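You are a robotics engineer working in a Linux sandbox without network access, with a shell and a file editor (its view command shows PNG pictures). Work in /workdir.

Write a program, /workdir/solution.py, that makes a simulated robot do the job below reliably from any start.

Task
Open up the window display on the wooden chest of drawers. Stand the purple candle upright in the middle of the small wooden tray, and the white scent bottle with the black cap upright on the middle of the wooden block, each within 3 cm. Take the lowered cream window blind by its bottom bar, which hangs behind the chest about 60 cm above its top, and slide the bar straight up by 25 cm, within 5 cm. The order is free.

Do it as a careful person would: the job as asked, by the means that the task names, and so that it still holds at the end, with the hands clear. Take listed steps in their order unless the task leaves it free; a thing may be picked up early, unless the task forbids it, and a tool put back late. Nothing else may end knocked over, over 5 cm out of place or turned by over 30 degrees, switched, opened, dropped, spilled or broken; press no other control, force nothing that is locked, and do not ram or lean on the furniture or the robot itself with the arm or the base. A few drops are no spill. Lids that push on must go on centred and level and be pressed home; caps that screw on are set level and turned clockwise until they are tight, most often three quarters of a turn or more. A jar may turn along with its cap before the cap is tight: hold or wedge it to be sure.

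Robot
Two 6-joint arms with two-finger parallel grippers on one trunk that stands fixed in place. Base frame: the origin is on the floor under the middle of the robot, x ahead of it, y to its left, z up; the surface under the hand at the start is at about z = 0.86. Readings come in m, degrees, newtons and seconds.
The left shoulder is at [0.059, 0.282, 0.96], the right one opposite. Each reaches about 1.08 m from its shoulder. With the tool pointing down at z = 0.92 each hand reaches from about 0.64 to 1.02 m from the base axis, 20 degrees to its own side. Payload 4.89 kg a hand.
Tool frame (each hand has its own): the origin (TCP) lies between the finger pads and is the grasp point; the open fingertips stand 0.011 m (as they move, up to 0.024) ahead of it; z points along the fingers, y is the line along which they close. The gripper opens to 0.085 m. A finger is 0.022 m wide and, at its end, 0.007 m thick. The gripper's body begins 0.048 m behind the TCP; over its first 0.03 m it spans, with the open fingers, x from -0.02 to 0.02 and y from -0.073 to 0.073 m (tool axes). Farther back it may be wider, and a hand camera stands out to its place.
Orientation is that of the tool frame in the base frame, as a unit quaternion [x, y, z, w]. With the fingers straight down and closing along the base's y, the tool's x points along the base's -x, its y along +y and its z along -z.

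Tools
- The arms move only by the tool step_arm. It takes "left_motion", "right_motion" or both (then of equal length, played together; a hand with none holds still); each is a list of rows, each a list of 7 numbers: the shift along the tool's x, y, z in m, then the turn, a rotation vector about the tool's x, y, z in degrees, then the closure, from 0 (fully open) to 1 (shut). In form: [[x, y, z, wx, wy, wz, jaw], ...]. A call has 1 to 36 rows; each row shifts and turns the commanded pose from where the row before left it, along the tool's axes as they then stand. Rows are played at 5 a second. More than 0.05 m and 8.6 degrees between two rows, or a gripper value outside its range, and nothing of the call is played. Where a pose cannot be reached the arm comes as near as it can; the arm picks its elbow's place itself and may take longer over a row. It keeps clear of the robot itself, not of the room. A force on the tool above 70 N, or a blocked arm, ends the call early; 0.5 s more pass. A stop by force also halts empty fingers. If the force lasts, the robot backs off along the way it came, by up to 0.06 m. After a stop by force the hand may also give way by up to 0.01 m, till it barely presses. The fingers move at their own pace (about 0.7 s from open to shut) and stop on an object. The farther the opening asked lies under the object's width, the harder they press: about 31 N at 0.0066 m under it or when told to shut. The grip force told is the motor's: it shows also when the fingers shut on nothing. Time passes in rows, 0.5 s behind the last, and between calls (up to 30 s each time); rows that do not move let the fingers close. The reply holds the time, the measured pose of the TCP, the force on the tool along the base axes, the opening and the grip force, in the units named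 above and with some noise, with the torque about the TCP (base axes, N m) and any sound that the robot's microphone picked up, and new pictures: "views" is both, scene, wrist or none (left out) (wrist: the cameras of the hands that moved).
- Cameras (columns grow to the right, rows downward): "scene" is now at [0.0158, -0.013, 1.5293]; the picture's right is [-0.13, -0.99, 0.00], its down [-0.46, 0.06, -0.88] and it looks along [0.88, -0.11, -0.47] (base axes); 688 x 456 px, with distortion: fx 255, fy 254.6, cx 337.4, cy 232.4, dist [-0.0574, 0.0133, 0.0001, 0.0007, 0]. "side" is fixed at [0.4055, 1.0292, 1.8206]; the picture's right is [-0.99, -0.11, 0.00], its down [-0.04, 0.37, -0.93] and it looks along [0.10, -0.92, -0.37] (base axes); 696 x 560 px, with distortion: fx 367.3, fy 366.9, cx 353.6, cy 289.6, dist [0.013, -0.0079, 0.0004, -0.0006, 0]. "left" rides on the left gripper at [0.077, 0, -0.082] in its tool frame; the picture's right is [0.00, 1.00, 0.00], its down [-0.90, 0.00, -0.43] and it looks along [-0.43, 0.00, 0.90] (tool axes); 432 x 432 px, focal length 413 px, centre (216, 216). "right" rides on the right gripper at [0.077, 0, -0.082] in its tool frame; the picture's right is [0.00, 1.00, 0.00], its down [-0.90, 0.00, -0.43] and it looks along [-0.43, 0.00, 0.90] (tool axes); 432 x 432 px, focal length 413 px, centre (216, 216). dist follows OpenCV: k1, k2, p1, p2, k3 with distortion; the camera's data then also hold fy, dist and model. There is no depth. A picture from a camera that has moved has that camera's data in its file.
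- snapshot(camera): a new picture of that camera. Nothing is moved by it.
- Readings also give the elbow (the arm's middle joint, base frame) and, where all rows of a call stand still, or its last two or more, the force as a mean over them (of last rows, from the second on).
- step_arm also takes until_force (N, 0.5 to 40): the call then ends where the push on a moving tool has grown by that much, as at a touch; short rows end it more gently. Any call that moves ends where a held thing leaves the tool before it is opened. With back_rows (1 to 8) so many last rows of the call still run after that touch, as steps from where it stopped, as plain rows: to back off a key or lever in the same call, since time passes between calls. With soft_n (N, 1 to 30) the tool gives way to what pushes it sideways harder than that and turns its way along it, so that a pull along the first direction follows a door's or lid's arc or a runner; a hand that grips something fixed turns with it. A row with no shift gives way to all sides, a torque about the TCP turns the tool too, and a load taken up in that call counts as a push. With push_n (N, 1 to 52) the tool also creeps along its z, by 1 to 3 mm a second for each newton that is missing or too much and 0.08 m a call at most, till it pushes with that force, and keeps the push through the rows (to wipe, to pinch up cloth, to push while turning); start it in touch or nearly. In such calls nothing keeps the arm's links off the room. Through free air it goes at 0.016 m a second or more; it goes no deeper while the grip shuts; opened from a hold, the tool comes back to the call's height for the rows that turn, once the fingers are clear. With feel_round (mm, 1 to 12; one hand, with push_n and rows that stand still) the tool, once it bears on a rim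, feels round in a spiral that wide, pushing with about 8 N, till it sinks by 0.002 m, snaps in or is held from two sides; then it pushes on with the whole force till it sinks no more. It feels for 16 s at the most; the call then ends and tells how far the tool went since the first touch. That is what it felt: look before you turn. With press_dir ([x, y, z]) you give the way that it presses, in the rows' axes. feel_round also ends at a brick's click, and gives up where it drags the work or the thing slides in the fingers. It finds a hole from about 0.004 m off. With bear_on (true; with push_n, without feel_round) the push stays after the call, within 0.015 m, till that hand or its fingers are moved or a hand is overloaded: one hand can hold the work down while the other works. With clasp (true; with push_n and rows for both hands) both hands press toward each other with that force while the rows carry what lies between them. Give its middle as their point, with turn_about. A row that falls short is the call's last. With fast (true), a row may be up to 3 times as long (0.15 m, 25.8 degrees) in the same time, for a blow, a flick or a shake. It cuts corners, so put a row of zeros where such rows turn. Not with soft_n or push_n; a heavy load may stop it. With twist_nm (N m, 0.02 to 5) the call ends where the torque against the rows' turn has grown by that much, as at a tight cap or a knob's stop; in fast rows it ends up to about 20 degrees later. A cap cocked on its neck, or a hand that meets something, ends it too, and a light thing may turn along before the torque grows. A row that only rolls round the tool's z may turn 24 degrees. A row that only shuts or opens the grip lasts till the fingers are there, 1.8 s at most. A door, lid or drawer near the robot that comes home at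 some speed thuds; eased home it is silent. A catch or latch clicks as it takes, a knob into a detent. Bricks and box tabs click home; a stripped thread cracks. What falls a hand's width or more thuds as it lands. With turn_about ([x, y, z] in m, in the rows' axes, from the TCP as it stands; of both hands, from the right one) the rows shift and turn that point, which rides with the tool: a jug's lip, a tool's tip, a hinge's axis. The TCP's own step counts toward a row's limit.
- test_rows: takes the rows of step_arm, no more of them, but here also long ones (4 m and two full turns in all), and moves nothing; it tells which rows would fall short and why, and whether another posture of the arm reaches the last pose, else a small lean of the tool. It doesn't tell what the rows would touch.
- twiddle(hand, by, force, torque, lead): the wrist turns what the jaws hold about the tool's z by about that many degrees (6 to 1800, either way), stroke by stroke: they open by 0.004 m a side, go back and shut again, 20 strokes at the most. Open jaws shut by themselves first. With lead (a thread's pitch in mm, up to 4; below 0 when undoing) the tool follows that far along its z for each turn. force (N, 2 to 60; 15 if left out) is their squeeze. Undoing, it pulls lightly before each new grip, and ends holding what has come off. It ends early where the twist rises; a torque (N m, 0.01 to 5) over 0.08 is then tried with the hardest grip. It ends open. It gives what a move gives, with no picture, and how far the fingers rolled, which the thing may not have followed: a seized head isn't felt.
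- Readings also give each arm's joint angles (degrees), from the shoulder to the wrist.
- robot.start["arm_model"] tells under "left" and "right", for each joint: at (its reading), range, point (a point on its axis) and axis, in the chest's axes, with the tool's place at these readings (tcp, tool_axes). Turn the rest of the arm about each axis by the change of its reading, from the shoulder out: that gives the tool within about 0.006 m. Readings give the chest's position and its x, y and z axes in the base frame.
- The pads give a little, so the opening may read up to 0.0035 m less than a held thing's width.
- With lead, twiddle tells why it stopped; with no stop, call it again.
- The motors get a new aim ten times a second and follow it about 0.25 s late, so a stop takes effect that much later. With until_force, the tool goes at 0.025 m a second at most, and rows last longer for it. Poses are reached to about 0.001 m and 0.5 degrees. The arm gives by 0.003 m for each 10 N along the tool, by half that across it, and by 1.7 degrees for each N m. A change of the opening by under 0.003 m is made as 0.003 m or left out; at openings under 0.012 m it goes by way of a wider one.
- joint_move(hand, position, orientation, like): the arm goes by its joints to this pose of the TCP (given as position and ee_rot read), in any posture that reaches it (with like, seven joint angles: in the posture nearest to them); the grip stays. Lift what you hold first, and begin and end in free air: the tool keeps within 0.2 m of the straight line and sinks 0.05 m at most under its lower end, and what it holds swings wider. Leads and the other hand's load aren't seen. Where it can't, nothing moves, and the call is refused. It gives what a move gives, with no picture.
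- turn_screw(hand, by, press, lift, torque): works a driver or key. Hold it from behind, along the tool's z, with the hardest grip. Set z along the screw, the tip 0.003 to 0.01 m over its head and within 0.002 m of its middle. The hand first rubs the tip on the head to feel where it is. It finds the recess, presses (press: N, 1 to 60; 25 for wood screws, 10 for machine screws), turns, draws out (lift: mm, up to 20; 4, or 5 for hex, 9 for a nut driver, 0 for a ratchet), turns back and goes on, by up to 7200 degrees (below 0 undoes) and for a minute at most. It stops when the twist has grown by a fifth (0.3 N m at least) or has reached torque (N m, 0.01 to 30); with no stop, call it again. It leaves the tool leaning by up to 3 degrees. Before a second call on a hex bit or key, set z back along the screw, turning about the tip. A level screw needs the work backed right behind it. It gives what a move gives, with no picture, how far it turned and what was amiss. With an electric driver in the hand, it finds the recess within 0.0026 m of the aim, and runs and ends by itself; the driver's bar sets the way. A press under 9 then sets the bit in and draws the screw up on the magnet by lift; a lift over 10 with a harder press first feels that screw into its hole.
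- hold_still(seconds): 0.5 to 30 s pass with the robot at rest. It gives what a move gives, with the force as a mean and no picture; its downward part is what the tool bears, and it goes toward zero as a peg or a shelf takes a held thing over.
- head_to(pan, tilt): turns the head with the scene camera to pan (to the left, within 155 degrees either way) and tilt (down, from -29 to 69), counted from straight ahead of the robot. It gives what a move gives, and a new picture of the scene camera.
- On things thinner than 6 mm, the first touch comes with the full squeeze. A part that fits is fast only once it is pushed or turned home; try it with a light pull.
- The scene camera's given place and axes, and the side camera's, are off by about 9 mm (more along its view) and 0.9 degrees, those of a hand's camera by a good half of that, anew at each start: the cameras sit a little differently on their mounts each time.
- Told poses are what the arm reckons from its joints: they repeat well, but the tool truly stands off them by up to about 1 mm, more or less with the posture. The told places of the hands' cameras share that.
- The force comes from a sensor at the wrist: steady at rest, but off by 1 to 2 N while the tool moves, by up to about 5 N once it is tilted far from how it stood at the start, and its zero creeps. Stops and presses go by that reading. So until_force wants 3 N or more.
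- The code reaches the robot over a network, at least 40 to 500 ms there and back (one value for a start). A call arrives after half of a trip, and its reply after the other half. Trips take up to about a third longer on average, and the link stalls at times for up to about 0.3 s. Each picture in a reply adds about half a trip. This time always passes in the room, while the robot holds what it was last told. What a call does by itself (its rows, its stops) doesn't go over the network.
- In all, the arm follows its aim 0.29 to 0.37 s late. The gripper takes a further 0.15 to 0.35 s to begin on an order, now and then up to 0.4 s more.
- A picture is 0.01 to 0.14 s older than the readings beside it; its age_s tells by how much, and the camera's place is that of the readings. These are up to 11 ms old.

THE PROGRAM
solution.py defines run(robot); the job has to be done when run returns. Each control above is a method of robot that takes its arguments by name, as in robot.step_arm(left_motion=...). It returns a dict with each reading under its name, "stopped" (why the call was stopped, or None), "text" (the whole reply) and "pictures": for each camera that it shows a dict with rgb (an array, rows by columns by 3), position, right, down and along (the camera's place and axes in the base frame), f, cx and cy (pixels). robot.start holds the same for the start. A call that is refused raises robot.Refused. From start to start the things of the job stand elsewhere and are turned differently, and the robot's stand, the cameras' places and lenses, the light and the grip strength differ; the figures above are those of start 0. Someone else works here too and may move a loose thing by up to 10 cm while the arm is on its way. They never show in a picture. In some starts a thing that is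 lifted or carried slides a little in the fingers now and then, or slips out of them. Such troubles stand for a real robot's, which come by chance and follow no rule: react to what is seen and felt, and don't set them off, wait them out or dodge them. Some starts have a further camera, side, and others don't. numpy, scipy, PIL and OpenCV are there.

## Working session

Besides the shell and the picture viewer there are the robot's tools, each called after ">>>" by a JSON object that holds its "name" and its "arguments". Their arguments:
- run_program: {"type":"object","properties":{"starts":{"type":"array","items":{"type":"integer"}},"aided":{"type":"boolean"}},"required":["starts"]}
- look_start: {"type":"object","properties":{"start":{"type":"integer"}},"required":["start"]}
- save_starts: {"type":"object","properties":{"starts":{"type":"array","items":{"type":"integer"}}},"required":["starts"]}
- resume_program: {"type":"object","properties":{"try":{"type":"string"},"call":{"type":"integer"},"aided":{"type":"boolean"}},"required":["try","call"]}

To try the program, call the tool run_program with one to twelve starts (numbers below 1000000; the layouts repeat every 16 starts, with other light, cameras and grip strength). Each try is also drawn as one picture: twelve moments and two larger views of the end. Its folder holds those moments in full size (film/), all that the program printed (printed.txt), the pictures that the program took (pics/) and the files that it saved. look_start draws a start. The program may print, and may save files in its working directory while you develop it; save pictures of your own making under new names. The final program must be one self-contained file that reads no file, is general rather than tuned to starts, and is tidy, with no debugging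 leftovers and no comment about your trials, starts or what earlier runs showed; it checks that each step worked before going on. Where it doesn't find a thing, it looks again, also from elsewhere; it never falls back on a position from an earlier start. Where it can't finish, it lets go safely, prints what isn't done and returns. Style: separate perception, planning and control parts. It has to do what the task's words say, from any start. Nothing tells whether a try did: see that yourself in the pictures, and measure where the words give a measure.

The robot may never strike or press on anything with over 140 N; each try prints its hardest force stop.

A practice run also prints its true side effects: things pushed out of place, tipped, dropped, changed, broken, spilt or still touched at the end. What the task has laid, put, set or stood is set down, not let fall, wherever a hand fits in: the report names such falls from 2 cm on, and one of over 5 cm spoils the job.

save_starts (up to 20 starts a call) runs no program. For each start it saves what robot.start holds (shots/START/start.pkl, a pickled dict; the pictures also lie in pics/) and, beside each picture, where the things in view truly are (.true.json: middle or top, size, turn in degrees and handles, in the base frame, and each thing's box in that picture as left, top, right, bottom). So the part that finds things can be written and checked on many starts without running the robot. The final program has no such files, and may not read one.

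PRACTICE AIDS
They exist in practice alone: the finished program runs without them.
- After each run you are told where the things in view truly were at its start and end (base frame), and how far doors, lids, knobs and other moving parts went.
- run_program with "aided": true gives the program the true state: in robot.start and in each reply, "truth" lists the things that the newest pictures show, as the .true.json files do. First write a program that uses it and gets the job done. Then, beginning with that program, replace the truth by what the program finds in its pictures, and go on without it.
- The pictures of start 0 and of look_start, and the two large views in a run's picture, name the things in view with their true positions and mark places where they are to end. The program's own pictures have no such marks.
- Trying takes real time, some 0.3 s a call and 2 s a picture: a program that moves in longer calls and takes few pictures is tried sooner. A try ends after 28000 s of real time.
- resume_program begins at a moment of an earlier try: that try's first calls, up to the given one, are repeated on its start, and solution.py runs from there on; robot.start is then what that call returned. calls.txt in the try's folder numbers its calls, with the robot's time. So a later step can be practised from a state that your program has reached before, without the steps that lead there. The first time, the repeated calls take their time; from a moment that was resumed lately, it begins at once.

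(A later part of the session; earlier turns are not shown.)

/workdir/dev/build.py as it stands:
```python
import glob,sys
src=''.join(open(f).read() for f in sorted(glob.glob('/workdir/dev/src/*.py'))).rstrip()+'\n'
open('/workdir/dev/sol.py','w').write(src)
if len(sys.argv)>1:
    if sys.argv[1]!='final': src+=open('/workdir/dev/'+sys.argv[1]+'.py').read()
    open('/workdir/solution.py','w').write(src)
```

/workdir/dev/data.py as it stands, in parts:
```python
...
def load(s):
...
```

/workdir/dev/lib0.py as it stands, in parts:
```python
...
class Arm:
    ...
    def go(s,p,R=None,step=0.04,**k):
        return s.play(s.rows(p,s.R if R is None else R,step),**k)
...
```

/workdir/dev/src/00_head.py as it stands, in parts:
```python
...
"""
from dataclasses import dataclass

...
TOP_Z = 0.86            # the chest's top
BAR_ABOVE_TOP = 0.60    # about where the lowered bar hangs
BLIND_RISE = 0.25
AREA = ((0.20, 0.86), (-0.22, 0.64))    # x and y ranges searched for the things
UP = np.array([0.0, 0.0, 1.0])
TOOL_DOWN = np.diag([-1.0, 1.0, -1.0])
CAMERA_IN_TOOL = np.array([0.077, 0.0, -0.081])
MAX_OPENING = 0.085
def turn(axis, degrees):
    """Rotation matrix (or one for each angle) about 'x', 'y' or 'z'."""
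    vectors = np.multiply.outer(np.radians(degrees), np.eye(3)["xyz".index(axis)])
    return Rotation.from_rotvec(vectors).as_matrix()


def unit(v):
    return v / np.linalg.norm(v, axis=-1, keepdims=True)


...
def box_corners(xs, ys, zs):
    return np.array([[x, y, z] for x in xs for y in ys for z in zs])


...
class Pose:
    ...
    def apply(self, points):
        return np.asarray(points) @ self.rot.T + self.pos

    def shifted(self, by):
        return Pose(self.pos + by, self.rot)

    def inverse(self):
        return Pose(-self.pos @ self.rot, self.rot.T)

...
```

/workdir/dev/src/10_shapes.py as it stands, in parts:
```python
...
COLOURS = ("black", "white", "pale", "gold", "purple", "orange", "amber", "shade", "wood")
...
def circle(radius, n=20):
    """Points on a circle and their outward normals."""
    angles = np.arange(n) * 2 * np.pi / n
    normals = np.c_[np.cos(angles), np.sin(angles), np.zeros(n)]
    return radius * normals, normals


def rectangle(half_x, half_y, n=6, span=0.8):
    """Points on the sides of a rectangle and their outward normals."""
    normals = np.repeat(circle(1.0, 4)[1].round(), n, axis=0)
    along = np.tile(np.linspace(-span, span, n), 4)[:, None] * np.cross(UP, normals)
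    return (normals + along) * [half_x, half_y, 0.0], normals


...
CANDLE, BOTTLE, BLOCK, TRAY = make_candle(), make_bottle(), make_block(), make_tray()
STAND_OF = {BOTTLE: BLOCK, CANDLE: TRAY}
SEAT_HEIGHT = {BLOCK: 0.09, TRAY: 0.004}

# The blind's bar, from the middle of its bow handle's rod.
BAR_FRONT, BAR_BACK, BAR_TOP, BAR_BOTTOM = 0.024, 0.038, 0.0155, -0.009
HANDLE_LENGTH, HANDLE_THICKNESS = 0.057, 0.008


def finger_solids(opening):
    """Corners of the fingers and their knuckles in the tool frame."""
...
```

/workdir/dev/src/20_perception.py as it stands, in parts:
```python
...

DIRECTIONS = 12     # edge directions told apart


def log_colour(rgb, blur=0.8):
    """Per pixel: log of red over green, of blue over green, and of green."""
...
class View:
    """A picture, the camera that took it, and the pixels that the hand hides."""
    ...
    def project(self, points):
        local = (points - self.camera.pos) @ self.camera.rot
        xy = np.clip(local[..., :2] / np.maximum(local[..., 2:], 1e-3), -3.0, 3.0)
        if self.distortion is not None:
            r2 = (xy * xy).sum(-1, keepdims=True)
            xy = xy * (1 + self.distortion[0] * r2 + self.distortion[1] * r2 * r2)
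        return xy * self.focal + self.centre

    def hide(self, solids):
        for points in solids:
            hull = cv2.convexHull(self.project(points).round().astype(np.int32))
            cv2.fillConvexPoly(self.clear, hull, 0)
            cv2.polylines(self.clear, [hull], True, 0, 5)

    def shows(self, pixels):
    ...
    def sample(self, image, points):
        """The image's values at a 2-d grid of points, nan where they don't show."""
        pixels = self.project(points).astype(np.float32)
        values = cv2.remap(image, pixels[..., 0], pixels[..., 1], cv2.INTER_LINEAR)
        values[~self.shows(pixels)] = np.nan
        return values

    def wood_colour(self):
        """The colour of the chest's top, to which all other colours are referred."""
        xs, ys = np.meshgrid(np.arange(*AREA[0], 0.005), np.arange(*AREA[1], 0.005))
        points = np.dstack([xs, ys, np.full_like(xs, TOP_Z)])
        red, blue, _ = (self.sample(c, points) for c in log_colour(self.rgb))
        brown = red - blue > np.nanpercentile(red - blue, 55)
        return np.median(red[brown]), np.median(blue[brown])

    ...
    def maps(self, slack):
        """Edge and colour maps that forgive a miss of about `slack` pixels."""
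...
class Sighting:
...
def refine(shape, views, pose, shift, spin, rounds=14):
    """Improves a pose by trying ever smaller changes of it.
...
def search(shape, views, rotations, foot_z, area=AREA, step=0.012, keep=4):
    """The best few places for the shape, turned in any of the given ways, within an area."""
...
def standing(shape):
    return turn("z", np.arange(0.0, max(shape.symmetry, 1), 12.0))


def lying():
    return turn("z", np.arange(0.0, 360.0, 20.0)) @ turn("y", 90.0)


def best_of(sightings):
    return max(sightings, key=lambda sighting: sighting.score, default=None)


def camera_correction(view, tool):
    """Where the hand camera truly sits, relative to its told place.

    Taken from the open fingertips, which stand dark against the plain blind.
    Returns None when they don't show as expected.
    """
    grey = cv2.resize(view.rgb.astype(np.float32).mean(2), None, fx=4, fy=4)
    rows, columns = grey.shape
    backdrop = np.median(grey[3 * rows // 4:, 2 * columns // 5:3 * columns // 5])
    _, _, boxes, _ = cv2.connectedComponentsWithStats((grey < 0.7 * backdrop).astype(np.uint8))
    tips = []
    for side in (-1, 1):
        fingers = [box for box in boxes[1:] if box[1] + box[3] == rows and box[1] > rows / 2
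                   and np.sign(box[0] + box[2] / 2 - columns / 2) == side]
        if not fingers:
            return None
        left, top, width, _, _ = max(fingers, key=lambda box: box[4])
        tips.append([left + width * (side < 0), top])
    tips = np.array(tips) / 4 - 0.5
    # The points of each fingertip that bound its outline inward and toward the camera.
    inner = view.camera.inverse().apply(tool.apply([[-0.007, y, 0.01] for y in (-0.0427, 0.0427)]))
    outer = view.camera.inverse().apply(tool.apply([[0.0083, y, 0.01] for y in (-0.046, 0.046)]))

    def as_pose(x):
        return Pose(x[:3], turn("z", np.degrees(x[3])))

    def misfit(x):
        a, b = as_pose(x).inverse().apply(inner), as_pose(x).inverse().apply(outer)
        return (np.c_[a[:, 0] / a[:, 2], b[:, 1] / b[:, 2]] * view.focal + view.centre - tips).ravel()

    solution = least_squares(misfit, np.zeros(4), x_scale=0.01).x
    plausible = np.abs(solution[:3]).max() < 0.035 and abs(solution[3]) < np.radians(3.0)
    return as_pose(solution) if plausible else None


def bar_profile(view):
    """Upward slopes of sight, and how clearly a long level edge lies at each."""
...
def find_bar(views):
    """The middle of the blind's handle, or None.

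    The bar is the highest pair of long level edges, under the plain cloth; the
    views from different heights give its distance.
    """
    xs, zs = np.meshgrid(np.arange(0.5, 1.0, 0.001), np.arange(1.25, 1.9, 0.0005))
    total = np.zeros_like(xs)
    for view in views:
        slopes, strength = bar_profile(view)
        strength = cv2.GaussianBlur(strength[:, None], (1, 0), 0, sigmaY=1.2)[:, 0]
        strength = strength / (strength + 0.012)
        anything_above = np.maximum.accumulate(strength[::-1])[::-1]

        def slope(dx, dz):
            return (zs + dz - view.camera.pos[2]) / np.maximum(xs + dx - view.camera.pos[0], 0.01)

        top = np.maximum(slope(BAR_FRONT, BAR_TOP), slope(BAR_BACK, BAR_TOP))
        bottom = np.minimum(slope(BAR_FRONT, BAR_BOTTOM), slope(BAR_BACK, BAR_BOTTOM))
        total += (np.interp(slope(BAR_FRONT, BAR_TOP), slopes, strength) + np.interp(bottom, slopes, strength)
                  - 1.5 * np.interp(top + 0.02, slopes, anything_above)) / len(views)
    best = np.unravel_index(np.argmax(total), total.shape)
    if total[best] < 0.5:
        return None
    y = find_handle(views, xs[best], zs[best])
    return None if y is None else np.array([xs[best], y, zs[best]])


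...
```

```bash
cd /workdir; python3 - <<'E'
p='dev/src/20_perception.py'; s=open(p).read()
s=s.replace('''    def hide(self, solids):
        for points in solids:
            hull = cv2.convexHull(self.project(points).round().astype(np.int32))
            cv2.fillConvexPoly(self.clear, hull, 0)
            cv2.polylines(self.clear, [hull], True, 0, 5)
''','''    def without(self, solids):
        """The same view, less the pixels that these solids cover."""
        view = copy.copy(self)
        view.clear = self.clear.copy()
        for points in solids:
            hull = cv2.convexHull(self.project(points).round().astype(np.int32))
            cv2.fillConvexPoly(view.clear, hull, 0)
            cv2.polylines(view.clear, [hull], True, 0, 3)
        return view
''')
s=s.replace('''def best_of(sightings):
    return max(sightings, key=lambda sighting: sighting.score, default=None)
''','''def best_of(sightings):
    return max(sightings, key=lambda sighting: sighting.score, default=None)


def around(point, reach):
    return (point[0] - reach, point[0] + reach), (point[1] - reach, point[1] + reach)


def solids_of(poses):
    return [pose.apply(solid) for shape, pose in poses.items() for solid in shape.solids]


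def find_stand(shape, views, area=AREA):
    """The pose of the tray or the block, or None."""
    best = best_of(search(shape, views, standing(shape), TOP_Z, area))
    return best.pose if best and best.score > FOUND else None


def find_loose(shape, views, block=None, area=AREA):
    """The pose of the candle or the bottle, be it standing, leaning or lying; or None."""
    guesses = search(shape, views, standing(shape), TOP_Z, area, keep=3)
    if block is not None:
        guesses += search(shape, views, standing(shape), TOP_Z + BLOCK.height,
                          around(block.pos, 0.07), keep=1)
    best = best_of(refine(shape, views, guess.pose, (0.002, 0.002, 0.003), (3.0, 3.0, 3.0))
                   for guess in guesses)
    if best is None or best.score < SURE:
        guesses += search(shape, views, lying(), TOP_Z + shape.width / 2, area, keep=4)
        guesses = sorted(guesses, key=lambda guess: -guess.score)[:5]
        loose = [refine(shape, views, guess.pose, (size,) * 3, (1500 * size,) * 3, rounds=24)
                 for guess in guesses for size in (0.004, 0.012)]
        best = best_of(loose + [best] * (best is not None))
    return best.pose if best and best.score > FOUND else None


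def find_cushions(views, x_range, y_inside):
    """The y of the cushions' inner edges, to the right and to the left of y_inside."""
    ys = np.arange(*AREA[1], 0.004)
    grid_x, grid_y = np.meshgrid(np.arange(*x_range, 0.004), ys)
    points = np.dstack([grid_x, grid_y, np.full_like(grid_x, TOP_Z + CUSHION_SEAM)])
    wood = np.ma.masked_invalid([view.sample(view.maps(0)[1][COLOURS.index("wood")], points)
                                 for view in views]).max(0)
    covered = ((wood < 0.4).sum(1).filled(0) > 0.3 * wood.count(1)) & (wood.count(1) > 15)
    covered = np.convolve(covered, np.ones(5), "same") >= 3
    return (ys[covered & (ys < y_inside)].max(initial=ys[0]),
            ys[covered & (ys > y_inside)].min(initial=ys[-1]))
''')
s=s.replace('''DIRECTIONS = 12     # edge directions told apart
''','''DIRECTIONS = 12     # edge directions told apart
FOUND = 0.48        # least match that counts as a sighting
SURE = 0.58         # a match so good that other ways of lying need no trying
''')
s=s.replace('''    total = np.zeros_like(xs)
    for view in views:''','''    fits = []
    for view in views:''')
s=s.replace('''        total += (np.interp(slope(BAR_FRONT, BAR_TOP), slopes, strength) + np.interp(bottom, slopes, strength)
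                  - 1.5 * np.interp(top + 0.02, slopes, anything_above)) / len(views)
    best = np.unravel_index(np.argmax(total), total.shape)
    if total[best] < 0.5:
''','''        fits.append(np.interp(slope(BAR_FRONT, BAR_TOP), slopes, strength)
                    + np.interp(bottom, slopes, strength)
                    - 1.5 * np.interp(top + 0.02, slopes, anything_above))
    best = np.unravel_index(np.argmax(sum(fits)), xs.shape)
    if min(fit[best] for fit in fits) < 0.4:
''')
open(p,'w').write(s)
p='dev/src/00_head.py'; s=open(p).read()
s=s.replace('from dataclasses','import copy\nfrom dataclasses')
open(p,'w').write(s)
p='dev/src/10_shapes.py'; s=open(p).read()
s=s.replace('''SEAT_HEIGHT = {BLOCK: 0.09, TRAY: 0.004}
''','''SEAT_HEIGHT = {BLOCK: 0.09, TRAY: 0.004}
CUSHION_SEAM, CUSHION_TOP = 0.06, 0.12      # heights of a cushion's edge and middle
''')
s=s.replace('HANDLE_LENGTH, HANDLE_THICKNESS = 0.057, 0.008','HANDLE_LENGTH, HANDLE_THICKNESS = 0.057, 0.008\nWINDOW_BEHIND_HANDLE = 0.07')
open(p,'w').write(s)
E
cat > dev/src/30_planning.py <<'E'
# ---------------------------------------------------------------------------
# Planning
# ---------------------------------------------------------------------------

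GRIP_HEIGHT = {CANDLE: 0.058, BOTTLE: 0.089}    # of the TCP over the foot, taken from above
SLANTED_GRIP = {CANDLE: (0.05, 0.01), BOTTLE: (0.056, 0.005)}   # height, and way back from the axis
STANDOFF = 0.075        # the last, straight part of the way to a grip
CARRY_MARGIN = 0.022
MARGINS = (0.024, 0.018, 0.012, 0.006, 0.0)
TRAVEL_Z = TOP_Z + BLOCK.height + BOTTLE.height + 0.04      # clear of everything on the chest


class Terrain:
    """A height map of the chest's top with the things, the cushions and the window."""

    CELL = 0.004
    ORIGIN = np.array([-0.2, -0.5])

    def __init__(self, poses, cushions, window_x):
        xs, ys = np.meshgrid(self.ORIGIN[0] + self.CELL * np.arange(320),
                             self.ORIGIN[1] + self.CELL * np.arange(380))
        inside = np.maximum(cushions[0] - ys, ys - cushions[1])
        heights = np.where(inside > 0, np.minimum(CUSHION_SEAM + 0.8 * inside, CUSHION_TOP), 0.0)
        heights[xs > window_x] = 2.0
        for solid in solids_of(poses):
            footprint = np.zeros(heights.shape, np.uint8)
            cv2.fillConvexPoly(footprint, cv2.convexHull(self.cells(solid)), 1)
            heights = np.maximum(heights, footprint * (solid[:, 2].max() - TOP_Z))
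        self.heights = heights.astype(np.float32)
        self.cushions = cushions
        self._grown = {}

    def cells(self, points):
        return np.round((points[..., :2] - self.ORIGIN) / self.CELL).astype(np.int32)

    def rise_needed(self, points, margin, over_top=0.003):
        """By how much the points must rise to keep the margin; negative if they have room."""
        if margin not in self._grown:
            size = 2 * round(margin / self.CELL) + 1
            self._grown[margin] = cv2.dilate(
                self.heights, cv2.getStructuringElement(cv2.MORPH_ELLIPSE, (size, size)))
        cells = np.clip(self.cells(points), 0, np.array(self.heights.shape[::-1]) - 1)
        heights = self._grown[margin][cells[..., 1], cells[..., 0]]
        return (TOP_Z + np.where(heights > 0, heights + margin, over_top) - points[..., 2]).max(-1)

    def clearance(self, points):
        """The widest of MARGINS that the points keep, or a negative depth of collision."""
        for margin in MARGINS:
            rise = self.rise_needed(points, margin)
            if rise <= 0:
                return margin
        return -rise


class ArmBody:
    """Points on the surface of the left hand and wrist, for any pose of the tool."""

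    def __init__(self, start):
        model = start["arm_model"]["left"]
        points, axes = np.array(model["point"]), np.array(model["axis"])
        self.base = points[0, :2] + start["chest position"][:2]
        self.hand_length = (points[5] - model["tcp"]) @ axes[6]
        self.wrist_length = (points[6] - points[5]) @ axes[5]
        self.wrist_offset = (points[0] - points[5]) @ axes[1]
        self.ball = 0.06 * unit(np.delete(box_corners(*[(-1, 0, 1)] * 3), 13, axis=0))
        camera = CAMERA_IN_TOOL + 0.022 * box_corners(*[(-1, 0, 1)] * 3)
        palm = box_corners((-0.02, 0.02), np.linspace(-0.073, 0.073, 7), (-0.048,))
        barrel = [circle(0.045, 10)[0] - z * UP for z in (0.078, 0.12, 0.16)]
        self.hand = np.vstack([camera, palm, *barrel])

    def points(self, tool, opening):
        wrist = tool.apply(-self.hand_length * UP)
        reach = wrist[:2] - self.base
        pan = np.arctan2(reach[1], reach[0]) + np.arcsin(min(self.wrist_offset / np.hypot(*reach), 1.0))
        across = np.array([-np.sin(pan), np.cos(pan), 0.0])
        bend = wrist - self.wrist_length * unit(np.cross(tool.rot[:, 2], across))
        joints = np.array([wrist, bend, bend + 0.5 * self.wrist_offset * across,
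                           bend + self.wrist_offset * across])
        return np.vstack([tool.apply(np.vstack([self.hand, *finger_solids(opening)])),
                          (joints[:, None] + self.ball).reshape(-1, 3)])


def opening_for(shape):
    return min(shape.width + 0.024, MAX_OPENING)


def backed_off(tool, by):
    return tool.shifted(-by * tool.rot[:, 2])


def degrees_between(rot_a, rot_b):
    return np.degrees(Rotation.from_matrix(rot_a.T @ rot_b).magnitude())


def room_at(tool, shape, terrain, body):
    """The hand's clearance on the straight way to or from a grip."""
    return terrain.clearance(np.vstack([body.points(backed_off(tool, by), opening_for(shape))
                                        for by in (0.0, STANDOFF / 2, STANDOFF)]))


def grips_for(shape, pose):
    """Tool poses in the thing's own frame by which it can be held."""
    if pose.tilt < 35:
        return [Pose(GRIP_HEIGHT[shape] * UP, rot @ TOOL_DOWN)
                for rot in turn("z", np.arange(0, 360, shape.symmetry or 10))]
    # Across a lying thing the fingers close level, and slant toward its top.
    level = np.degrees(np.arctan2(pose.rot[2, 1], pose.rot[2, 0]))
    if shape.symmetry:
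        level = shape.symmetry * round(level / shape.symmetry)
    height, back = SLANTED_GRIP[shape]
    return [backed_off(Pose(height * UP, turn("z", level) @ turn("y", slant) @ turn("z", roll) @ TOOL_DOWN), back)
            for slant in (35, 45, 55, 65) for roll in (0, 180)]


@dataclass
class Plan:
    grip: Pose          # the tool in the thing's frame
    pick: Pose          # the tool where it takes the thing
    place: Pose         # the tool where it lets go
    room: float
    cost: float


def best_place(shape, grip, seat, from_rot, terrain, body):
    """The tool pose that stands the held thing on the seat: (cost, room, pose)."""
    options = []
    for rot in turn("z", np.arange(0, 360, 10)):
        tool = Pose(seat, rot) @ grip
        awkward = degrees_between(TOOL_DOWN, tool.rot)
        if awkward < 115:
            room = room_at(tool, shape, terrain, body)
            cost = -room + 6e-5 * awkward + 3e-5 * degrees_between(from_rot, tool.rot)
            options.append((cost, room, tool))
    return min(options, key=lambda option: option[0])


def plan_moves(shape, pose, seat, terrain, body):
    """Ways to take the thing and stand it on the seat, the best first."""
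    picks = []
    for grip in grips_for(shape, pose):
        pick = pose @ grip
        awkward = degrees_between(TOOL_DOWN, pick.rot)
        if pick.rot[2, 2] < -0.55 and awkward < (115 if pose.tilt < 35 else 180):
            room = room_at(pick, shape, terrain, body)
            picks.append((-room + 8e-5 * awkward, room, grip, pick))
    plans = []
    for cost, room, grip, pick in sorted(picks, key=lambda option: option[0])[:6]:
        place_cost, place_room, place = best_place(shape, grip, seat, pick.rot, terrain, body)
        plans.append(Plan(grip, pick, place, min(room, place_room), cost + place_cost))
    return sorted((plan for plan in plans if plan.room >= 0), key=lambda plan: plan.cost)


def blend(rot_a, rot_b, shares):
    vector = Rotation.from_matrix(rot_a.T @ rot_b).as_rotvec()
    return rot_a @ Rotation.from_rotvec(np.multiply.outer(shares, vector)).as_matrix()


def carry_way(shape, grip, start, end, terrain, body):
    """Tool poses from over `start` to over `end`, and the way's cost.

    The thing goes round what stands between if it can, and no higher than it must.
    """
    held = grip.inverse().apply(np.vstack(shape.solids + [
        rectangle(shape.width / 2, shape.width / 2, 3, 0.4)[0] * 0.9]))
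    xs = np.linspace(start.pos[0], end.pos[0], 4)
    ys = np.arange(terrain.cushions[0] + 0.05, terrain.cushions[1] - 0.04, 0.045)
    turn_steps = int(degrees_between(start.rot, end.rot) / 7) + 1
    best = None
    for via in [(start.pos[:2] + end.pos[:2]) / 2] + [np.array([x, y]) for x in xs for y in ys]:
        legs = np.array([start.pos[:2], via, end.pos[:2]])
        run = np.r_[0.0, np.cumsum(np.linalg.norm(np.diff(legs, axis=0), axis=1))]
        if best and 0.03 * run[-1] > best[1]:
            continue
        along = np.linspace(0.0, run[-1], max(int(run[-1] / 0.015), turn_steps) + 2)
        tools = [Pose(np.array([np.interp(s, run, legs[:, 0]), np.interp(s, run, legs[:, 1]), 0.0]), rot)
                 for s, rot in zip(along, blend(start.rot, end.rot, np.linspace(0, 1, len(along))))]
        zs = np.maximum(
            terrain.rise_needed(np.array([tool.apply(held) for tool in tools]), CARRY_MARGIN, CARRY_MARGIN),
            terrain.rise_needed(np.array([body.points(tool, shape.width) for tool in tools]), 0.012))
        zs = np.minimum(zs, TRAVEL_Z + shape.height)
        zs[0], zs[-1] = max(zs[0], start.pos[2]), max(zs[-1], end.pos[2] + CARRY_MARGIN)
        zs = (zs - 2.5 * abs(along[:, None] - along)).max(1)
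        foot = zs + grip.inverse().pos @ end.rot[2] - TOP_Z
        cost = (0.03 + 10 * np.mean(foot ** 2)) * run[-1]
        if best is None or cost < best[1]:
            best = [tool.shifted(z * UP) for tool, z in zip(tools, zs)], cost
    return best


def at_travel_height(tool, body):
    """The same pose, raised until hand and wrist pass over everything on the chest."""
    return tool.shifted(UP * max(TRAVEL_Z - body.points(tool, MAX_OPENING)[:, 2].min(), 0.0))


E
cat > dev/src/40_control.py <<'E'
# ---------------------------------------------------------------------------
# Control
# ---------------------------------------------------------------------------

FREE_STEP, CARRY_STEP, FINE_STEP = 0.04, 0.02, 0.004    # per row


class Hand:
    """Moves the left hand along straight lines and keeps its latest readings."""

    def __init__(self, robot):
        self.robot = robot
        self.reply = robot.start
        self.closure = 0.0

    @property
    def tool(self):
        return Pose(np.array(self.reply["left_position"]),
                    Rotation.from_quat(self.reply["left_ee_rot"]).as_matrix())

    @property
    def opening(self):
        return self.reply["left_width"]

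    def holds(self, width, within):
        return (self.closure == 1.0 and abs(self.opening - width) < within
                and self.reply["left_finger_force"] > 5.0)

    def rows(self, poses, step, degrees=8.0):
        rows, here = [], self.tool
        for there in poses:
            way = there.pos - here.pos
            spin = Rotation.from_matrix(here.rot.T @ there.rot).as_rotvec(degrees=True)
            n = int(max(np.linalg.norm(way) / step, np.linalg.norm(spin) / degrees)) + 1
            for rot in blend(here.rot, there.rot, np.arange(n) / n):
                rows.append([*map(float, way @ rot / n), *map(float, spin / n), self.closure])
            here = there
        return rows

    def play(self, rows, **options):
        for i in range(0, len(rows), 36):
            self.reply = self.robot.step_arm(left_motion=rows[i:i + 36], **options)
            if self.reply["stopped"]:
                return False
        return True

    def move(self, *poses, step=FREE_STEP, **options):
        """Goes through the poses; tells whether it came to the last without a stop."""
        return (self.play(self.rows(poses, step), **options)
                and np.linalg.norm(self.tool.pos - poses[-1].pos) < 0.015)

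    def reaches(self, *poses):
        reply = self.robot.test_rows(left_motion=self.rows(poses, step=1.0, degrees=60.0))
        return "fall short" not in reply["text"]

    def stay(self, **options):
        return self.play([[0.0] * 6 + [self.closure]], **options)

    def open(self, opening=MAX_OPENING):
        self.closure = float(1.0 - opening / MAX_OPENING)
        self.stay()

    def shut(self):
        self.closure = 1.0
        self.stay()


class Eyes:
    """Takes pictures with the hand and head cameras and turns them into views."""

    def __init__(self, robot, hand):
        self.robot, self.hand = robot, hand
        self.correction = None
        self.wood = {}

    def from_hand(self):
        self.hand.stay(views="wrist")
        tool = self.hand.tool
        picture = dict(self.hand.reply["pictures"]["left"], position=tool.apply(CAMERA_IN_TOOL))
        if self.correction is None and self.hand.opening > MAX_OPENING - 0.001:
            self.correction = camera_correction(View(picture), tool)
        view = View(picture, self.correction)
        view.wood = self.wood.get("left")
        return view.without([tool.apply(solid) for solid in finger_solids(self.hand.opening)])

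    def from_head(self):
        view = View(self.robot.snapshot(camera="scene")["pictures"]["scene"])
        self.learn_wood("scene", [view])
        return view

    def learn_wood(self, camera, views):
        if camera not in self.wood:
            self.wood[camera] = np.mean([view.wood_colour() for view in views], axis=0)
        for view in views:
            view.wood = self.wood[camera]

    def turn_head_to(self, point):
        x, y, z = point - self.robot.start["pictures"]["scene"]["position"]
        self.robot.head_to(pan=float(np.degrees(np.arctan2(y, x))),
                           tilt=float(np.degrees(np.arctan2(-z, np.hypot(x, y)))))


E
cat > dev/src/50_job.py <<'E'
# ---------------------------------------------------------------------------
# The job
# ---------------------------------------------------------------------------

TOOL_AT_BLIND = turn("y", -75.0) @ TOOL_DOWN                    # the camera looks nearly level
TOOL_ON_HANDLE = turn("x", 90.0) @ turn("y", -90.0) @ TOOL_DOWN     # the fingers close upright
HANDLE_OPENING = 0.045
CENTRED = 0.018         # a thing seen this near its stand's middle is left there
ATTEMPTS = 6


class Setback(Exception):
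    """A step didn't work; the hand is left where it may open."""


class Job:
    def __init__(self, robot):
        self.hand = Hand(robot)
        self.eyes = Eyes(robot, self.hand)
        self.body = ArmBody(robot.start)
        self.home = self.hand.tool
        self.handle = None      # the blind's handle as last seen
        self.poses = {}         # the things as last seen
        self.cushions = AREA[1]
        self.undone = {"blind", CANDLE.name, BOTTLE.name}

    # ----- the blind

    def look_for_handle(self, y, z):
        """Looks at the bar from two heights, and from other places if need be."""
        for dy, dz in ((0.0, 0.0), (-0.15, -0.06), (0.15, 0.06), (-0.3, 0.0), (0.0, -0.15)):
            views = []
            for height in (0.05, -0.1):
                place = np.array([self.home.pos[0] - 0.04, y + dy, z + dz + height])
                self.hand.move(Pose(place, TOOL_AT_BLIND))
                views.append(self.eyes.from_hand())
            handle = find_bar(views)
            if handle is not None:
                self.handle = handle
                return handle
        return None

    def slide_bar(self, handle, goal_z):
        hand = self.hand
        grip = backed_off(Pose(handle, TOOL_ON_HANDLE), 0.006)
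        hand.move(backed_off(grip, 0.1))
        hand.open(HANDLE_OPENING)
        hand.move(backed_off(grip, 0.04))
        if hand.move(grip, until_force=8.0):
            hand.shut()
            if hand.holds(HANDLE_THICKNESS, 0.005):
                hand.move(hand.tool.shifted(UP * (goal_z - handle[2])), step=0.012)
            hand.open(HANDLE_OPENING)
        hand.move(backed_off(hand.tool, 0.1))
        hand.open()

    def raise_blind(self):
        handle = self.look_for_handle(self.home.pos[1], TOP_Z + BAR_ABOVE_TOP)
        if handle is None:
            return
        goal_z = handle[2] + BLIND_RISE
        for _ in range(ATTEMPTS):
            self.slide_bar(handle, goal_z)
            handle = self.look_for_handle(handle[1], self.hand.tool.pos[2])
            if handle is None:
                return
            if abs(handle[2] - goal_z) < 0.025:
                self.undone.discard("blind")
                return

    # ----- looking at the chest

    @property
    def window_x(self):
        return (AREA[0][1] if self.handle is None else self.handle[0] + WINDOW_BEHIND_HANDLE)

    def terrain(self, without):
        others = {shape: pose for shape, pose in self.poses.items() if shape is not without}
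        return Terrain(others, self.cushions, self.window_x)

    def travel(self, tool):
        """Takes the empty hand to a pose, over everything on the chest."""
        self.hand.move(at_travel_height(self.hand.tool, self.body), at_travel_height(tool, self.body))

    def view_from(self, x, y, z):
        self.travel(Pose(np.array([x, y, z]), TOOL_DOWN))
        return self.eyes.from_hand()

    def hiding(self, views, *shapes):
        solids = solids_of({shape: self.poses[shape] for shape in shapes if shape in self.poses})
        return [view.without(solids) for view in views]

    def find_things(self, views):
        self.poses = {}
        block = find_stand(BLOCK, views)
        for shape in (CANDLE, BOTTLE):
            self.remember(shape, find_loose(shape, self.hiding(views, CANDLE), block))
        self.remember(BLOCK, find_stand(BLOCK, self.hiding(views, CANDLE, BOTTLE)))
        self.remember(TRAY, find_stand(TRAY, self.hiding(views, CANDLE, BOTTLE, BLOCK)))

    def remember(self, shape, pose):
        if pose is not None:
            self.poses[shape] = pose

    def survey(self):
        """Finds the things from high up; adds views from elsewhere while one is missing."""
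        x, z = min(self.window_x - 0.41, self.home.pos[0]), TOP_Z + 0.49
        views = []
        for places in (((x, 0.32), (x, 0.08)), ((x + 0.15, 0.08), (x + 0.15, 0.32)),
                       ((x, 0.52), (x - 0.05, 0.2), (x, -0.1))):
            views += [self.view_from(*place, z) for place in places]
            self.eyes.learn_wood("left", views)
            self.find_things(views)
            if len(self.poses) == 4:
                break
        if self.poses:
            middle = np.mean([pose.pos[1] for pose in self.poses.values()])
            self.cushions = find_cushions(self.hiding(views, *self.poses),
                                          (self.window_x - 0.38, self.window_x - 0.1), middle)

    def inspect(self, shape):
        """Looks at the thing's stand from near by; returns how far off its middle the thing stands."""
        stand = STAND_OF[shape]
        x, y, _ = self.poses[stand].pos
        views = [self.view_from(x - 0.08, y, TOP_Z + SEAT_HEIGHT[stand] + 0.3)]
        near = around((x, y), 0.12)
        if shape in self.poses and np.hypot(*(self.poses[shape].pos[:2] - (x, y))) < 0.07:
            self.remember(shape, find_loose(shape, views, self.poses.get(BLOCK), near))
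        pose = find_stand(stand, self.hiding(views, *(set(self.poses) - {stand, TRAY})), near)
        if pose is None:
            raise Setback(f"the {stand.name} isn't where it was")
        self.poses[stand] = pose
        offset = self.poses[shape].pos - self.seat(shape)
        if self.poses[shape].tilt > 9 or abs(offset[2]) > 0.02:
            return np.inf
        return np.hypot(*offset[:2])

    def seat(self, shape):
        stand = STAND_OF[shape]
        return self.poses[stand].pos + SEAT_HEIGHT[stand] * UP

    # ----- taking and standing a thing

    def plans(self, shape):
        return plan_moves(shape, self.poses[shape], self.seat(shape), self.terrain(shape), self.body)

    def choose_plan(self, shape):
        for plan in self.plans(shape):
            above = at_travel_height(backed_off(plan.pick, STANDOFF), self.body)
            if self.hand.reaches(above, plan.pick, plan.pick.shifted(0.1 * UP), plan.place):
                return plan
        raise Setback(f"the hand has no room at the {shape.name}")

    def sight(self, shape):
        """Finds the thing anew from where the hand is; returns how far it had moved."""
        last = self.poses[shape]
        others = set(STAND_OF) - {shape}
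        pose = find_loose(shape, self.hiding([self.eyes.from_hand()], *others),
                          self.poses.get(BLOCK), around(shape.middle(last), 0.12))
        if pose is None:
            raise Setback(f"the {shape.name} isn't where it was")
        self.poses[shape] = pose
        return np.linalg.norm(shape.middle(pose) - shape.middle(last))

    def approach(self, shape):
        """Brings the open hand right over the thing, following it if it is moved."""
        hand = self.hand
        hand.open(opening_for(shape))
        for _ in range(ATTEMPTS):
            plan = self.choose_plan(shape)
            self.travel(backed_off(plan.pick, STANDOFF))
            if self.sight(shape) > 0.015:
                continue
            plan = self.choose_plan(shape)
            if not hand.move(backed_off(plan.pick, STANDOFF), step=CARRY_STEP):
                raise Setback(f"the hand was stopped on its way to the {shape.name}")
            if self.sight(shape) < 0.005:
                return plan
        raise Setback(f"the {shape.name} doesn't stay put")

    def take(self, shape):
        """Grips the thing; returns the tool's pose in the thing's frame."""
        hand = self.hand
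        self.approach(shape)
        pose = self.poses[shape]
        if pose.tilt < 6:
            pose = Pose(pose.pos, turn("z", np.degrees(np.arctan2(pose.rot[1, 0], pose.rot[0, 0]))))
        grip = min(grips_for(shape, pose), key=lambda grip: degrees_between((pose @ grip).rot, hand.tool.rot))
        pick = pose @ grip
        hand.move(backed_off(pick, STANDOFF - 0.01), step=CARRY_STEP)
        if not hand.move(pick, until_force=6.0):
            raise Setback(f"the fingers met something beside the {shape.name}")
        hand.shut()
        if not hand.holds(shape.width, 0.006):
            raise Setback(f"the fingers didn't close on the {shape.name}")
        return grip

    def stand_from_head(self, stand, *hidden):
        view = self.eyes.from_head().without(hidden)
        return find_stand(stand, [view], around(self.poses[stand].pos, 0.14))

    def carry(self, shape, grip, seat):
        """Carries the held thing to just over the seat; returns the tool's pose for letting go."""
        hand, terrain = self.hand, self.terrain(shape)
        _, _, place = best_place(shape, grip, seat, hand.tool.rot, terrain, self.body)
        way, _ = carry_way(shape, grip, hand.tool, place, terrain, self.body)
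        arrived = hand.move(*way, step=CARRY_STEP)
        if not hand.holds(shape.width, 0.006):
            raise Setback(f"the {shape.name} slipped out")
        return place if arrived else None

    def lower(self, shape, place):
        """Lowers the held thing until it is borne; tells whether it met its seat."""
        hand = self.hand
        if hand.tool.pos[2] > place.pos[2] + 0.035:
            hand.move(place.shifted(0.03 * UP), step=CARRY_STEP)
        met = not hand.move(place.shifted(-0.012 * UP), step=FINE_STEP, until_force=4.0)
        if not hand.holds(shape.width, 0.006):
            raise Setback(f"the {shape.name} slipped out")
        return met

    def let_go(self, shape):
        self.hand.open(opening_for(shape))
        self.hand.move(backed_off(self.hand.tool, STANDOFF), step=CARRY_STEP)

    def stand_up(self, shape):
        """Takes the thing and stands it on the middle of its stand."""
        stand = STAND_OF[shape]
        # The head camera sits a little off, so only changes in what it sees are used.
        seen = self.stand_from_head(stand)
        grip = self.take(shape)
        source = self.poses[shape].pos * [1, 1, 0] + TOP_Z * UP
        for _ in range(3):
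            place = self.carry(shape, grip, self.seat(shape))
            if place is None:
                break
            held = solids_of({shape: self.hand.tool @ grip.inverse()})
            now = self.stand_from_head(stand, *held)
            if seen and now and np.linalg.norm(now.pos - seen.pos) > 0.012:
                self.poses[stand] = Pose(self.poses[stand].pos + now.pos - seen.pos, now.rot)
                seen = now
            elif self.lower(shape, place):
                self.poses[shape] = self.hand.tool @ grip.inverse()
                self.let_go(shape)
                return
        place = self.carry(shape, grip, source)
        if place is not None:
            self.lower(shape, place)
        raise Setback(f"the {shape.name} couldn't be brought onto the {stand.name}")

    def effort(self, shape):
        """How hard it is to move this thing now, with the other one where it is."""
        plans = self.plans(shape)
        if not plans:
            return np.inf
        return max(0.018 - plans[0].room, 0.0) + 0.004 * (shape is BOTTLE)

    def arrange(self):
        tries = dict.fromkeys(STAND_OF, 0)
        unsettled = set()       # things that were last let go by mishap
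        self.eyes.turn_head_to(np.array([np.mean(AREA[0]), np.mean(AREA[1]), TOP_Z]))
        self.survey()
        for _ in range(2 * ATTEMPTS + 2):
            shape = None
            try:
                due = self.things_due(unsettled)
                due = [shape for shape in due if tries[shape] < ATTEMPTS]
                if not due:
                    return
                shape = min(due, key=lambda shape: self.effort(shape) + 0.002 * (tries[shape] // 2))
                tries[shape] += 1
                self.inspect(shape)
                unsettled.add(shape)
                self.stand_up(shape)
                unsettled.discard(shape)
            except Setback as setback:
                print(f"Setback: {setback}; looking again.")
                if self.hand.tool.pos[2] < TRAVEL_Z:
                    self.let_go(shape or CANDLE)
                self.hand.open()
                self.survey()

    def things_due(self, unsettled):
        """The things in sight that don't yet stand as they should."""
        due = []
        for shape, stand in STAND_OF.items():
            self.undone.add(shape.name)
            if shape not in self.poses or stand not in self.poses:
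                continue
            near = np.linalg.norm(self.poses[shape].pos - self.seat(shape)) < 0.05
            offset = self.inspect(shape) if near else np.inf
            if offset < 0.027:
                self.undone.discard(shape.name)
            if offset > CENTRED or shape in unsettled:
                due.append(shape)
        return due

    def finish(self):
        self.travel(self.home.shifted(np.array([-0.08, 0.0, 0.05])))


def run(robot):
    job = Job(robot)
    try:
        job.raise_blind()
        job.arrange()
        job.finish()
    except robot.Refused as refusal:
        print(f"The robot refused a call: {refusal}")
    if job.undone:
        print("Not done:", ", ".join(sorted(job.undone)))
    else:
        print("The blind is up, the candle stands in the tray and the bottle on the block.")
E
cat > dev/log.py <<'E'


# ---- dev harness
import pickle as _pk, time as _tm, builtins as _bi
_LOG=[]
def _t(*a): _bi.print(*a,file=open('trace.txt','a'))
def print(*a): _t('PRINT',*a); _bi.print(*a)
np.set_printoptions(precision=4,suppress=True,linewidth=200)
def _f(x):
    if isinstance(x,Pose): return f'P({x.pos} yaw {np.degrees(np.arctan2(x.rot[1,0],x.rot[0,0])):.0f} tilt {x.tilt:.0f} az {np.degrees(np.arctan2(x.rot[1,2],x.rot[0,2])):.0f})'
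    if isinstance(x,Shape): return x.name
    if isinstance(x,Plan): return f'Plan(pick {_f(x.pick)} place {_f(x.place)} room {x.room} cost {x.cost:.4f})'
    if isinstance(x,Sighting): return f'{_f(x.pose)} {x.score:.2f}'
    if isinstance(x,(list,tuple)): return '['+', '.join(map(_f,x[:4]))+']'
    if isinstance(x,View): return 'V'
    return str(x)
def _wrap(o,n):
    d=o if isinstance(o,dict) else None
    fn=d[n] if d is not None else getattr(o,n)
    def w(*a,**k):
        t=_tm.process_time(); r=fn(*a,**k)
        _t(' ',n,*[_f(x) for x in a if isinstance(x,Shape)],'->',_f(r),f'({_tm.process_time()-t:.1f}s)'); return r
    if d is not None: d[n]=w
    else: setattr(o,n,w)
for _n in ('find_bar','find_loose','find_stand','find_cushions','camera_correction'): _wrap(globals(),_n)
for _n in ('inspect','choose_plan','sight','effort','carry','lower'): _wrap(Job,_n)
_bo=best_of
def best_of(s):
    s=list(s); r=_bo(s); _t('      scores',[round(float(x.score),2) for x in s]); return r
class _Rec:
    def __init__(s,r): s._r=r; s.start=r.start; s.Refused=r.Refused; s.n=0
    def __getattr__(s,n):
        def c(**k):
            r=getattr(s._r,n)(**k); s.n+=1
            if 'left_position' in r and not r.get('pictures'): _t(s.n,n,r['clock'],r['left_position'],'F',r['left_ft_force'],'w',r['left_width'],r['left_finger_force'],'q',[round(q) for q in r['left_joint angles']],(r['stopped'] or '')[:70])
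            if n=='test_rows' and 'every row' not in r['text']: _t(s.n,r['text'][:250])
            if r.get('pictures'):
                _LOG.append(dict(n=s.n,r={k:v for k,v in r.items() if k!='pictures'},pics={c:p for c,p in r['pictures'].items() if c!='right'}))
                _t(s.n,'PIC',len(_LOG)-1,list(r['pictures']),[(t['name'][-6:],t['centre'],t.get('tilt')) for t in r.get('truth',[]) if 'scent' in t['name']])
            return r
        return c
_run=run
def run(robot):
    try: _run(_Rec(robot))
    finally: _pk.dump(_LOG,open('log.pkl','wb'))
E
python3 dev/build.py log; cd dev; python3 - <<'E'
from sol import *
import pickle,time
st=pickle.load(open('../shots/3/start.pkl','rb')); b=ArmBody(st); print(b.base,b.hand_length,b.wrist_length,b.wrist_offset)
t=Pose(np.array(st['left_position']),TOOL_DOWN); print(b.points(t,.085)[-104:].reshape(4,26,3).mean(1))
P=lambda x,y,a:Pose(np.array([x,y,.86]),turn('z',a))
poses={CANDLE:P(.37,.284,0),TRAY:P(.64,.324,11),BOTTLE:P(.484,.283,-11),BLOCK:P(.533,.123,20)}
for sh in (CANDLE,BOTTLE):
    t0=time.time(); T=Terrain({k:v for k,v in poses.items() if k is not sh},(-.065,.465),.758)
    pl=plan_moves(sh,poses[sh],poses[STAND_OF[sh]].pos+UP*SEAT_HEIGHT[STAND_OF[sh]],T,b)
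    print([(round(degrees_between(TOOL_DOWN,p.pick.rot)),round(degrees_between(TOOL_DOWN,p.place.rot)),p.room) for p in pl],time.time()-t0)
    w,c=carry_way(sh,pl[0].grip,pl[0].pick,pl[0].place,T,b); print(np.array([x.pos for x in w]).round(3)[::2].tolist(),c,time.time()-t0)
E
```

```text
[0.0598 0.4199] 0.24205923999999998 0.10004858999999998 0.13395409999999996
[[0.5123     0.282      1.47115924]
 [0.4122552  0.28287129 1.47115924]
 [0.41283848 0.3498458  1.47115924]
 [0.41342177 0.41682031 1.47115924]]
[(0, 0, 0.024), (10, 0, 0.024), (10, 0, 0.024), (20, 0, 0.024), (20, 0, 0.024), (30, 0, 0.024)] 0.05866360664367676
[[0.37, 0.284, 0.94], [0.389, 0.306, 0.992], [0.407, 0.328, 1.028], [0.426, 0.35, 1.028], [0.444, 0.372, 1.028], [0.464, 0.388, 0.96], [0.491, 0.378, 0.966], [0.518, 0.369, 0.976], [0.545, 0.359, 0.965], [0.572, 0.349, 0.965], [0.599, 0.339, 0.965], [0.626, 0.329, 0.965]] 0.026730275658731744 0.14851045608520508
[(11, 0, 0.024), (79, 0, 0.0), (101, 0, 0.0)] 0.02660536766052246
[[0.484, 0.283, 0.996], [0.484, 0.255, 0.991], [0.494, 0.228, 1.061], [0.504, 0.202, 1.061], [0.513, 0.176, 1.061], [0.523, 0.149, 1.061], [0.533, 0.123, 1.061]] 0.02106489268502116 0.08676600456237793
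```

```bash
cd /workdir && ls dev dev/src runs | head -80 && wc -l dev/src/*.py && cat dev/build.py dev/log.py
```

```text
dev:
build.py
cal.pkl
data.py
ev1.py
ev2.py
lib0.py
log.py
mont.py
p0.py
sol.py
src

dev/src:
00_head.py
10_shapes.py
20_perception.py
30_planning.py
40_control.py
50_job.py

runs:
002_start0
003_start0
003_start2
003_start4
003_start5
004_start1
004_start10
004_start11
004_start12
004_start13
004_start14
004_start15
004_start3
004_start6
004_start7
004_start8
004_start9
   68 dev/src/00_head.py
  146 dev/src/10_shapes.py
  376 dev/src/20_perception.py
  194 dev/src/30_planning.py
  102 dev/src/40_control.py
  313 dev/src/50_job.py
 1199 total
import glob,sys
src=''.join(open(f).read() for f in sorted(glob.glob('/workdir/dev/src/*.py'))).rstrip()+'\n'
open('/workdir/dev/sol.py','w').write(src)
if len(sys.argv)>1:
    if sys.argv[1]!='final': src+=open('/workdir/dev/'+sys.argv[1]+'.py').read()
    open('/workdir/solution.py','w').write(src)


# ---- dev harness
import pickle as _pk, time as _tm, builtins as _bi
_LOG=[]
def _t(*a): _bi.print(*a,file=open('trace.txt','a'))
def print(*a): _t('PRINT',*a); _bi.print(*a)
np.set_printoptions(precision=4,suppress=True,linewidth=200)
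def _f(x):
    if isinstance(x,Pose): return f'P({x.pos} yaw {np.degrees(np.arctan2(x.rot[1,0],x.rot[0,0])):.0f} tilt {x.tilt:.0f} az {np.degrees(np.arctan2(x.rot[1,2],x.rot[0,2])):.0f})'
    if isinstance(x,Shape): return x.name
    if isinstance(x,Plan): return f'Plan(pick {_f(x.pick)} place {_f(x.place)} room {x.room} cost {x.cost:.4f})'
    if isinstance(x,Sighting): return f'{_f(x.pose)} {x.score:.2f}'
    if isinstance(x,(list,tuple)): return '['+', '.join(map(_f,x[:4]))+']'
    if isinstance(x,View): return 'V'
    return str(x)
def _wrap(o,n):
    d=o if isinstance(o,dict) else None
    fn=d[n] if d is not None else getattr(o,n)
    def w(*a,**k):
        t=_tm.process_time(); r=fn(*a,**k)
        _t(' ',n,*[_f(x) for x in a if isinstance(x,Shape)],'->',_f(r),f'({_tm.process_time()-t:.1f}s)'); return r
    if d is not None: d[n]=w
    else: setattr(o,n,w)
for _n in ('find_bar','find_loose','find_stand','find_cushions','camera_correction'): _wrap(globals(),_n)
for _n in ('inspect','choose_plan','sight','effort','carry','lower'): _wrap(Job,_n)
_bo=best_of
def best_of(s):
    s=list(s); r=_bo(s); _t('      scores',[round(float(x.score),2) for x in s]); return r
class _Rec:
    def __init__(s,r): s._r=r; s.start=r.start; s.Refused=r.Refused; s.n=0
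    def __getattr__(s,n):
        def c(**k):
            r=getattr(s._r,n)(**k); s.n+=1
            if 'left_position' in r and not r.get('pictures'): _t(s.n,n,r['clock'],r['left_position'],'F',r['left_ft_force'],'w',r['left_width'],r['left_finger_force'],'q',[round(q) for q in r['left_joint angles']],(r['stopped'] or '')[:70])
            if n=='test_rows' and 'every row' not in r['text']: _t(s.n,r['text'][:250])
            if r.get('pictures'):
                _LOG.append(dict(n=s.n,r={k:v for k,v in r.items() if k!='pictures'},pics={c:p for c,p in r['pictures'].items() if c!='right'}))
                _t(s.n,'PIC',len(_LOG)-1,list(r['pictures']),[(t['name'][-6:],t['centre'],t.get('tilt')) for t in r.get('truth',[]) if 'scent' in t['name']])
            return r
        return c
_run=run
def run(robot):
    try: _run(_Rec(robot))
    finally: _pk.dump(_LOG,open('log.pkl','wb'))
```

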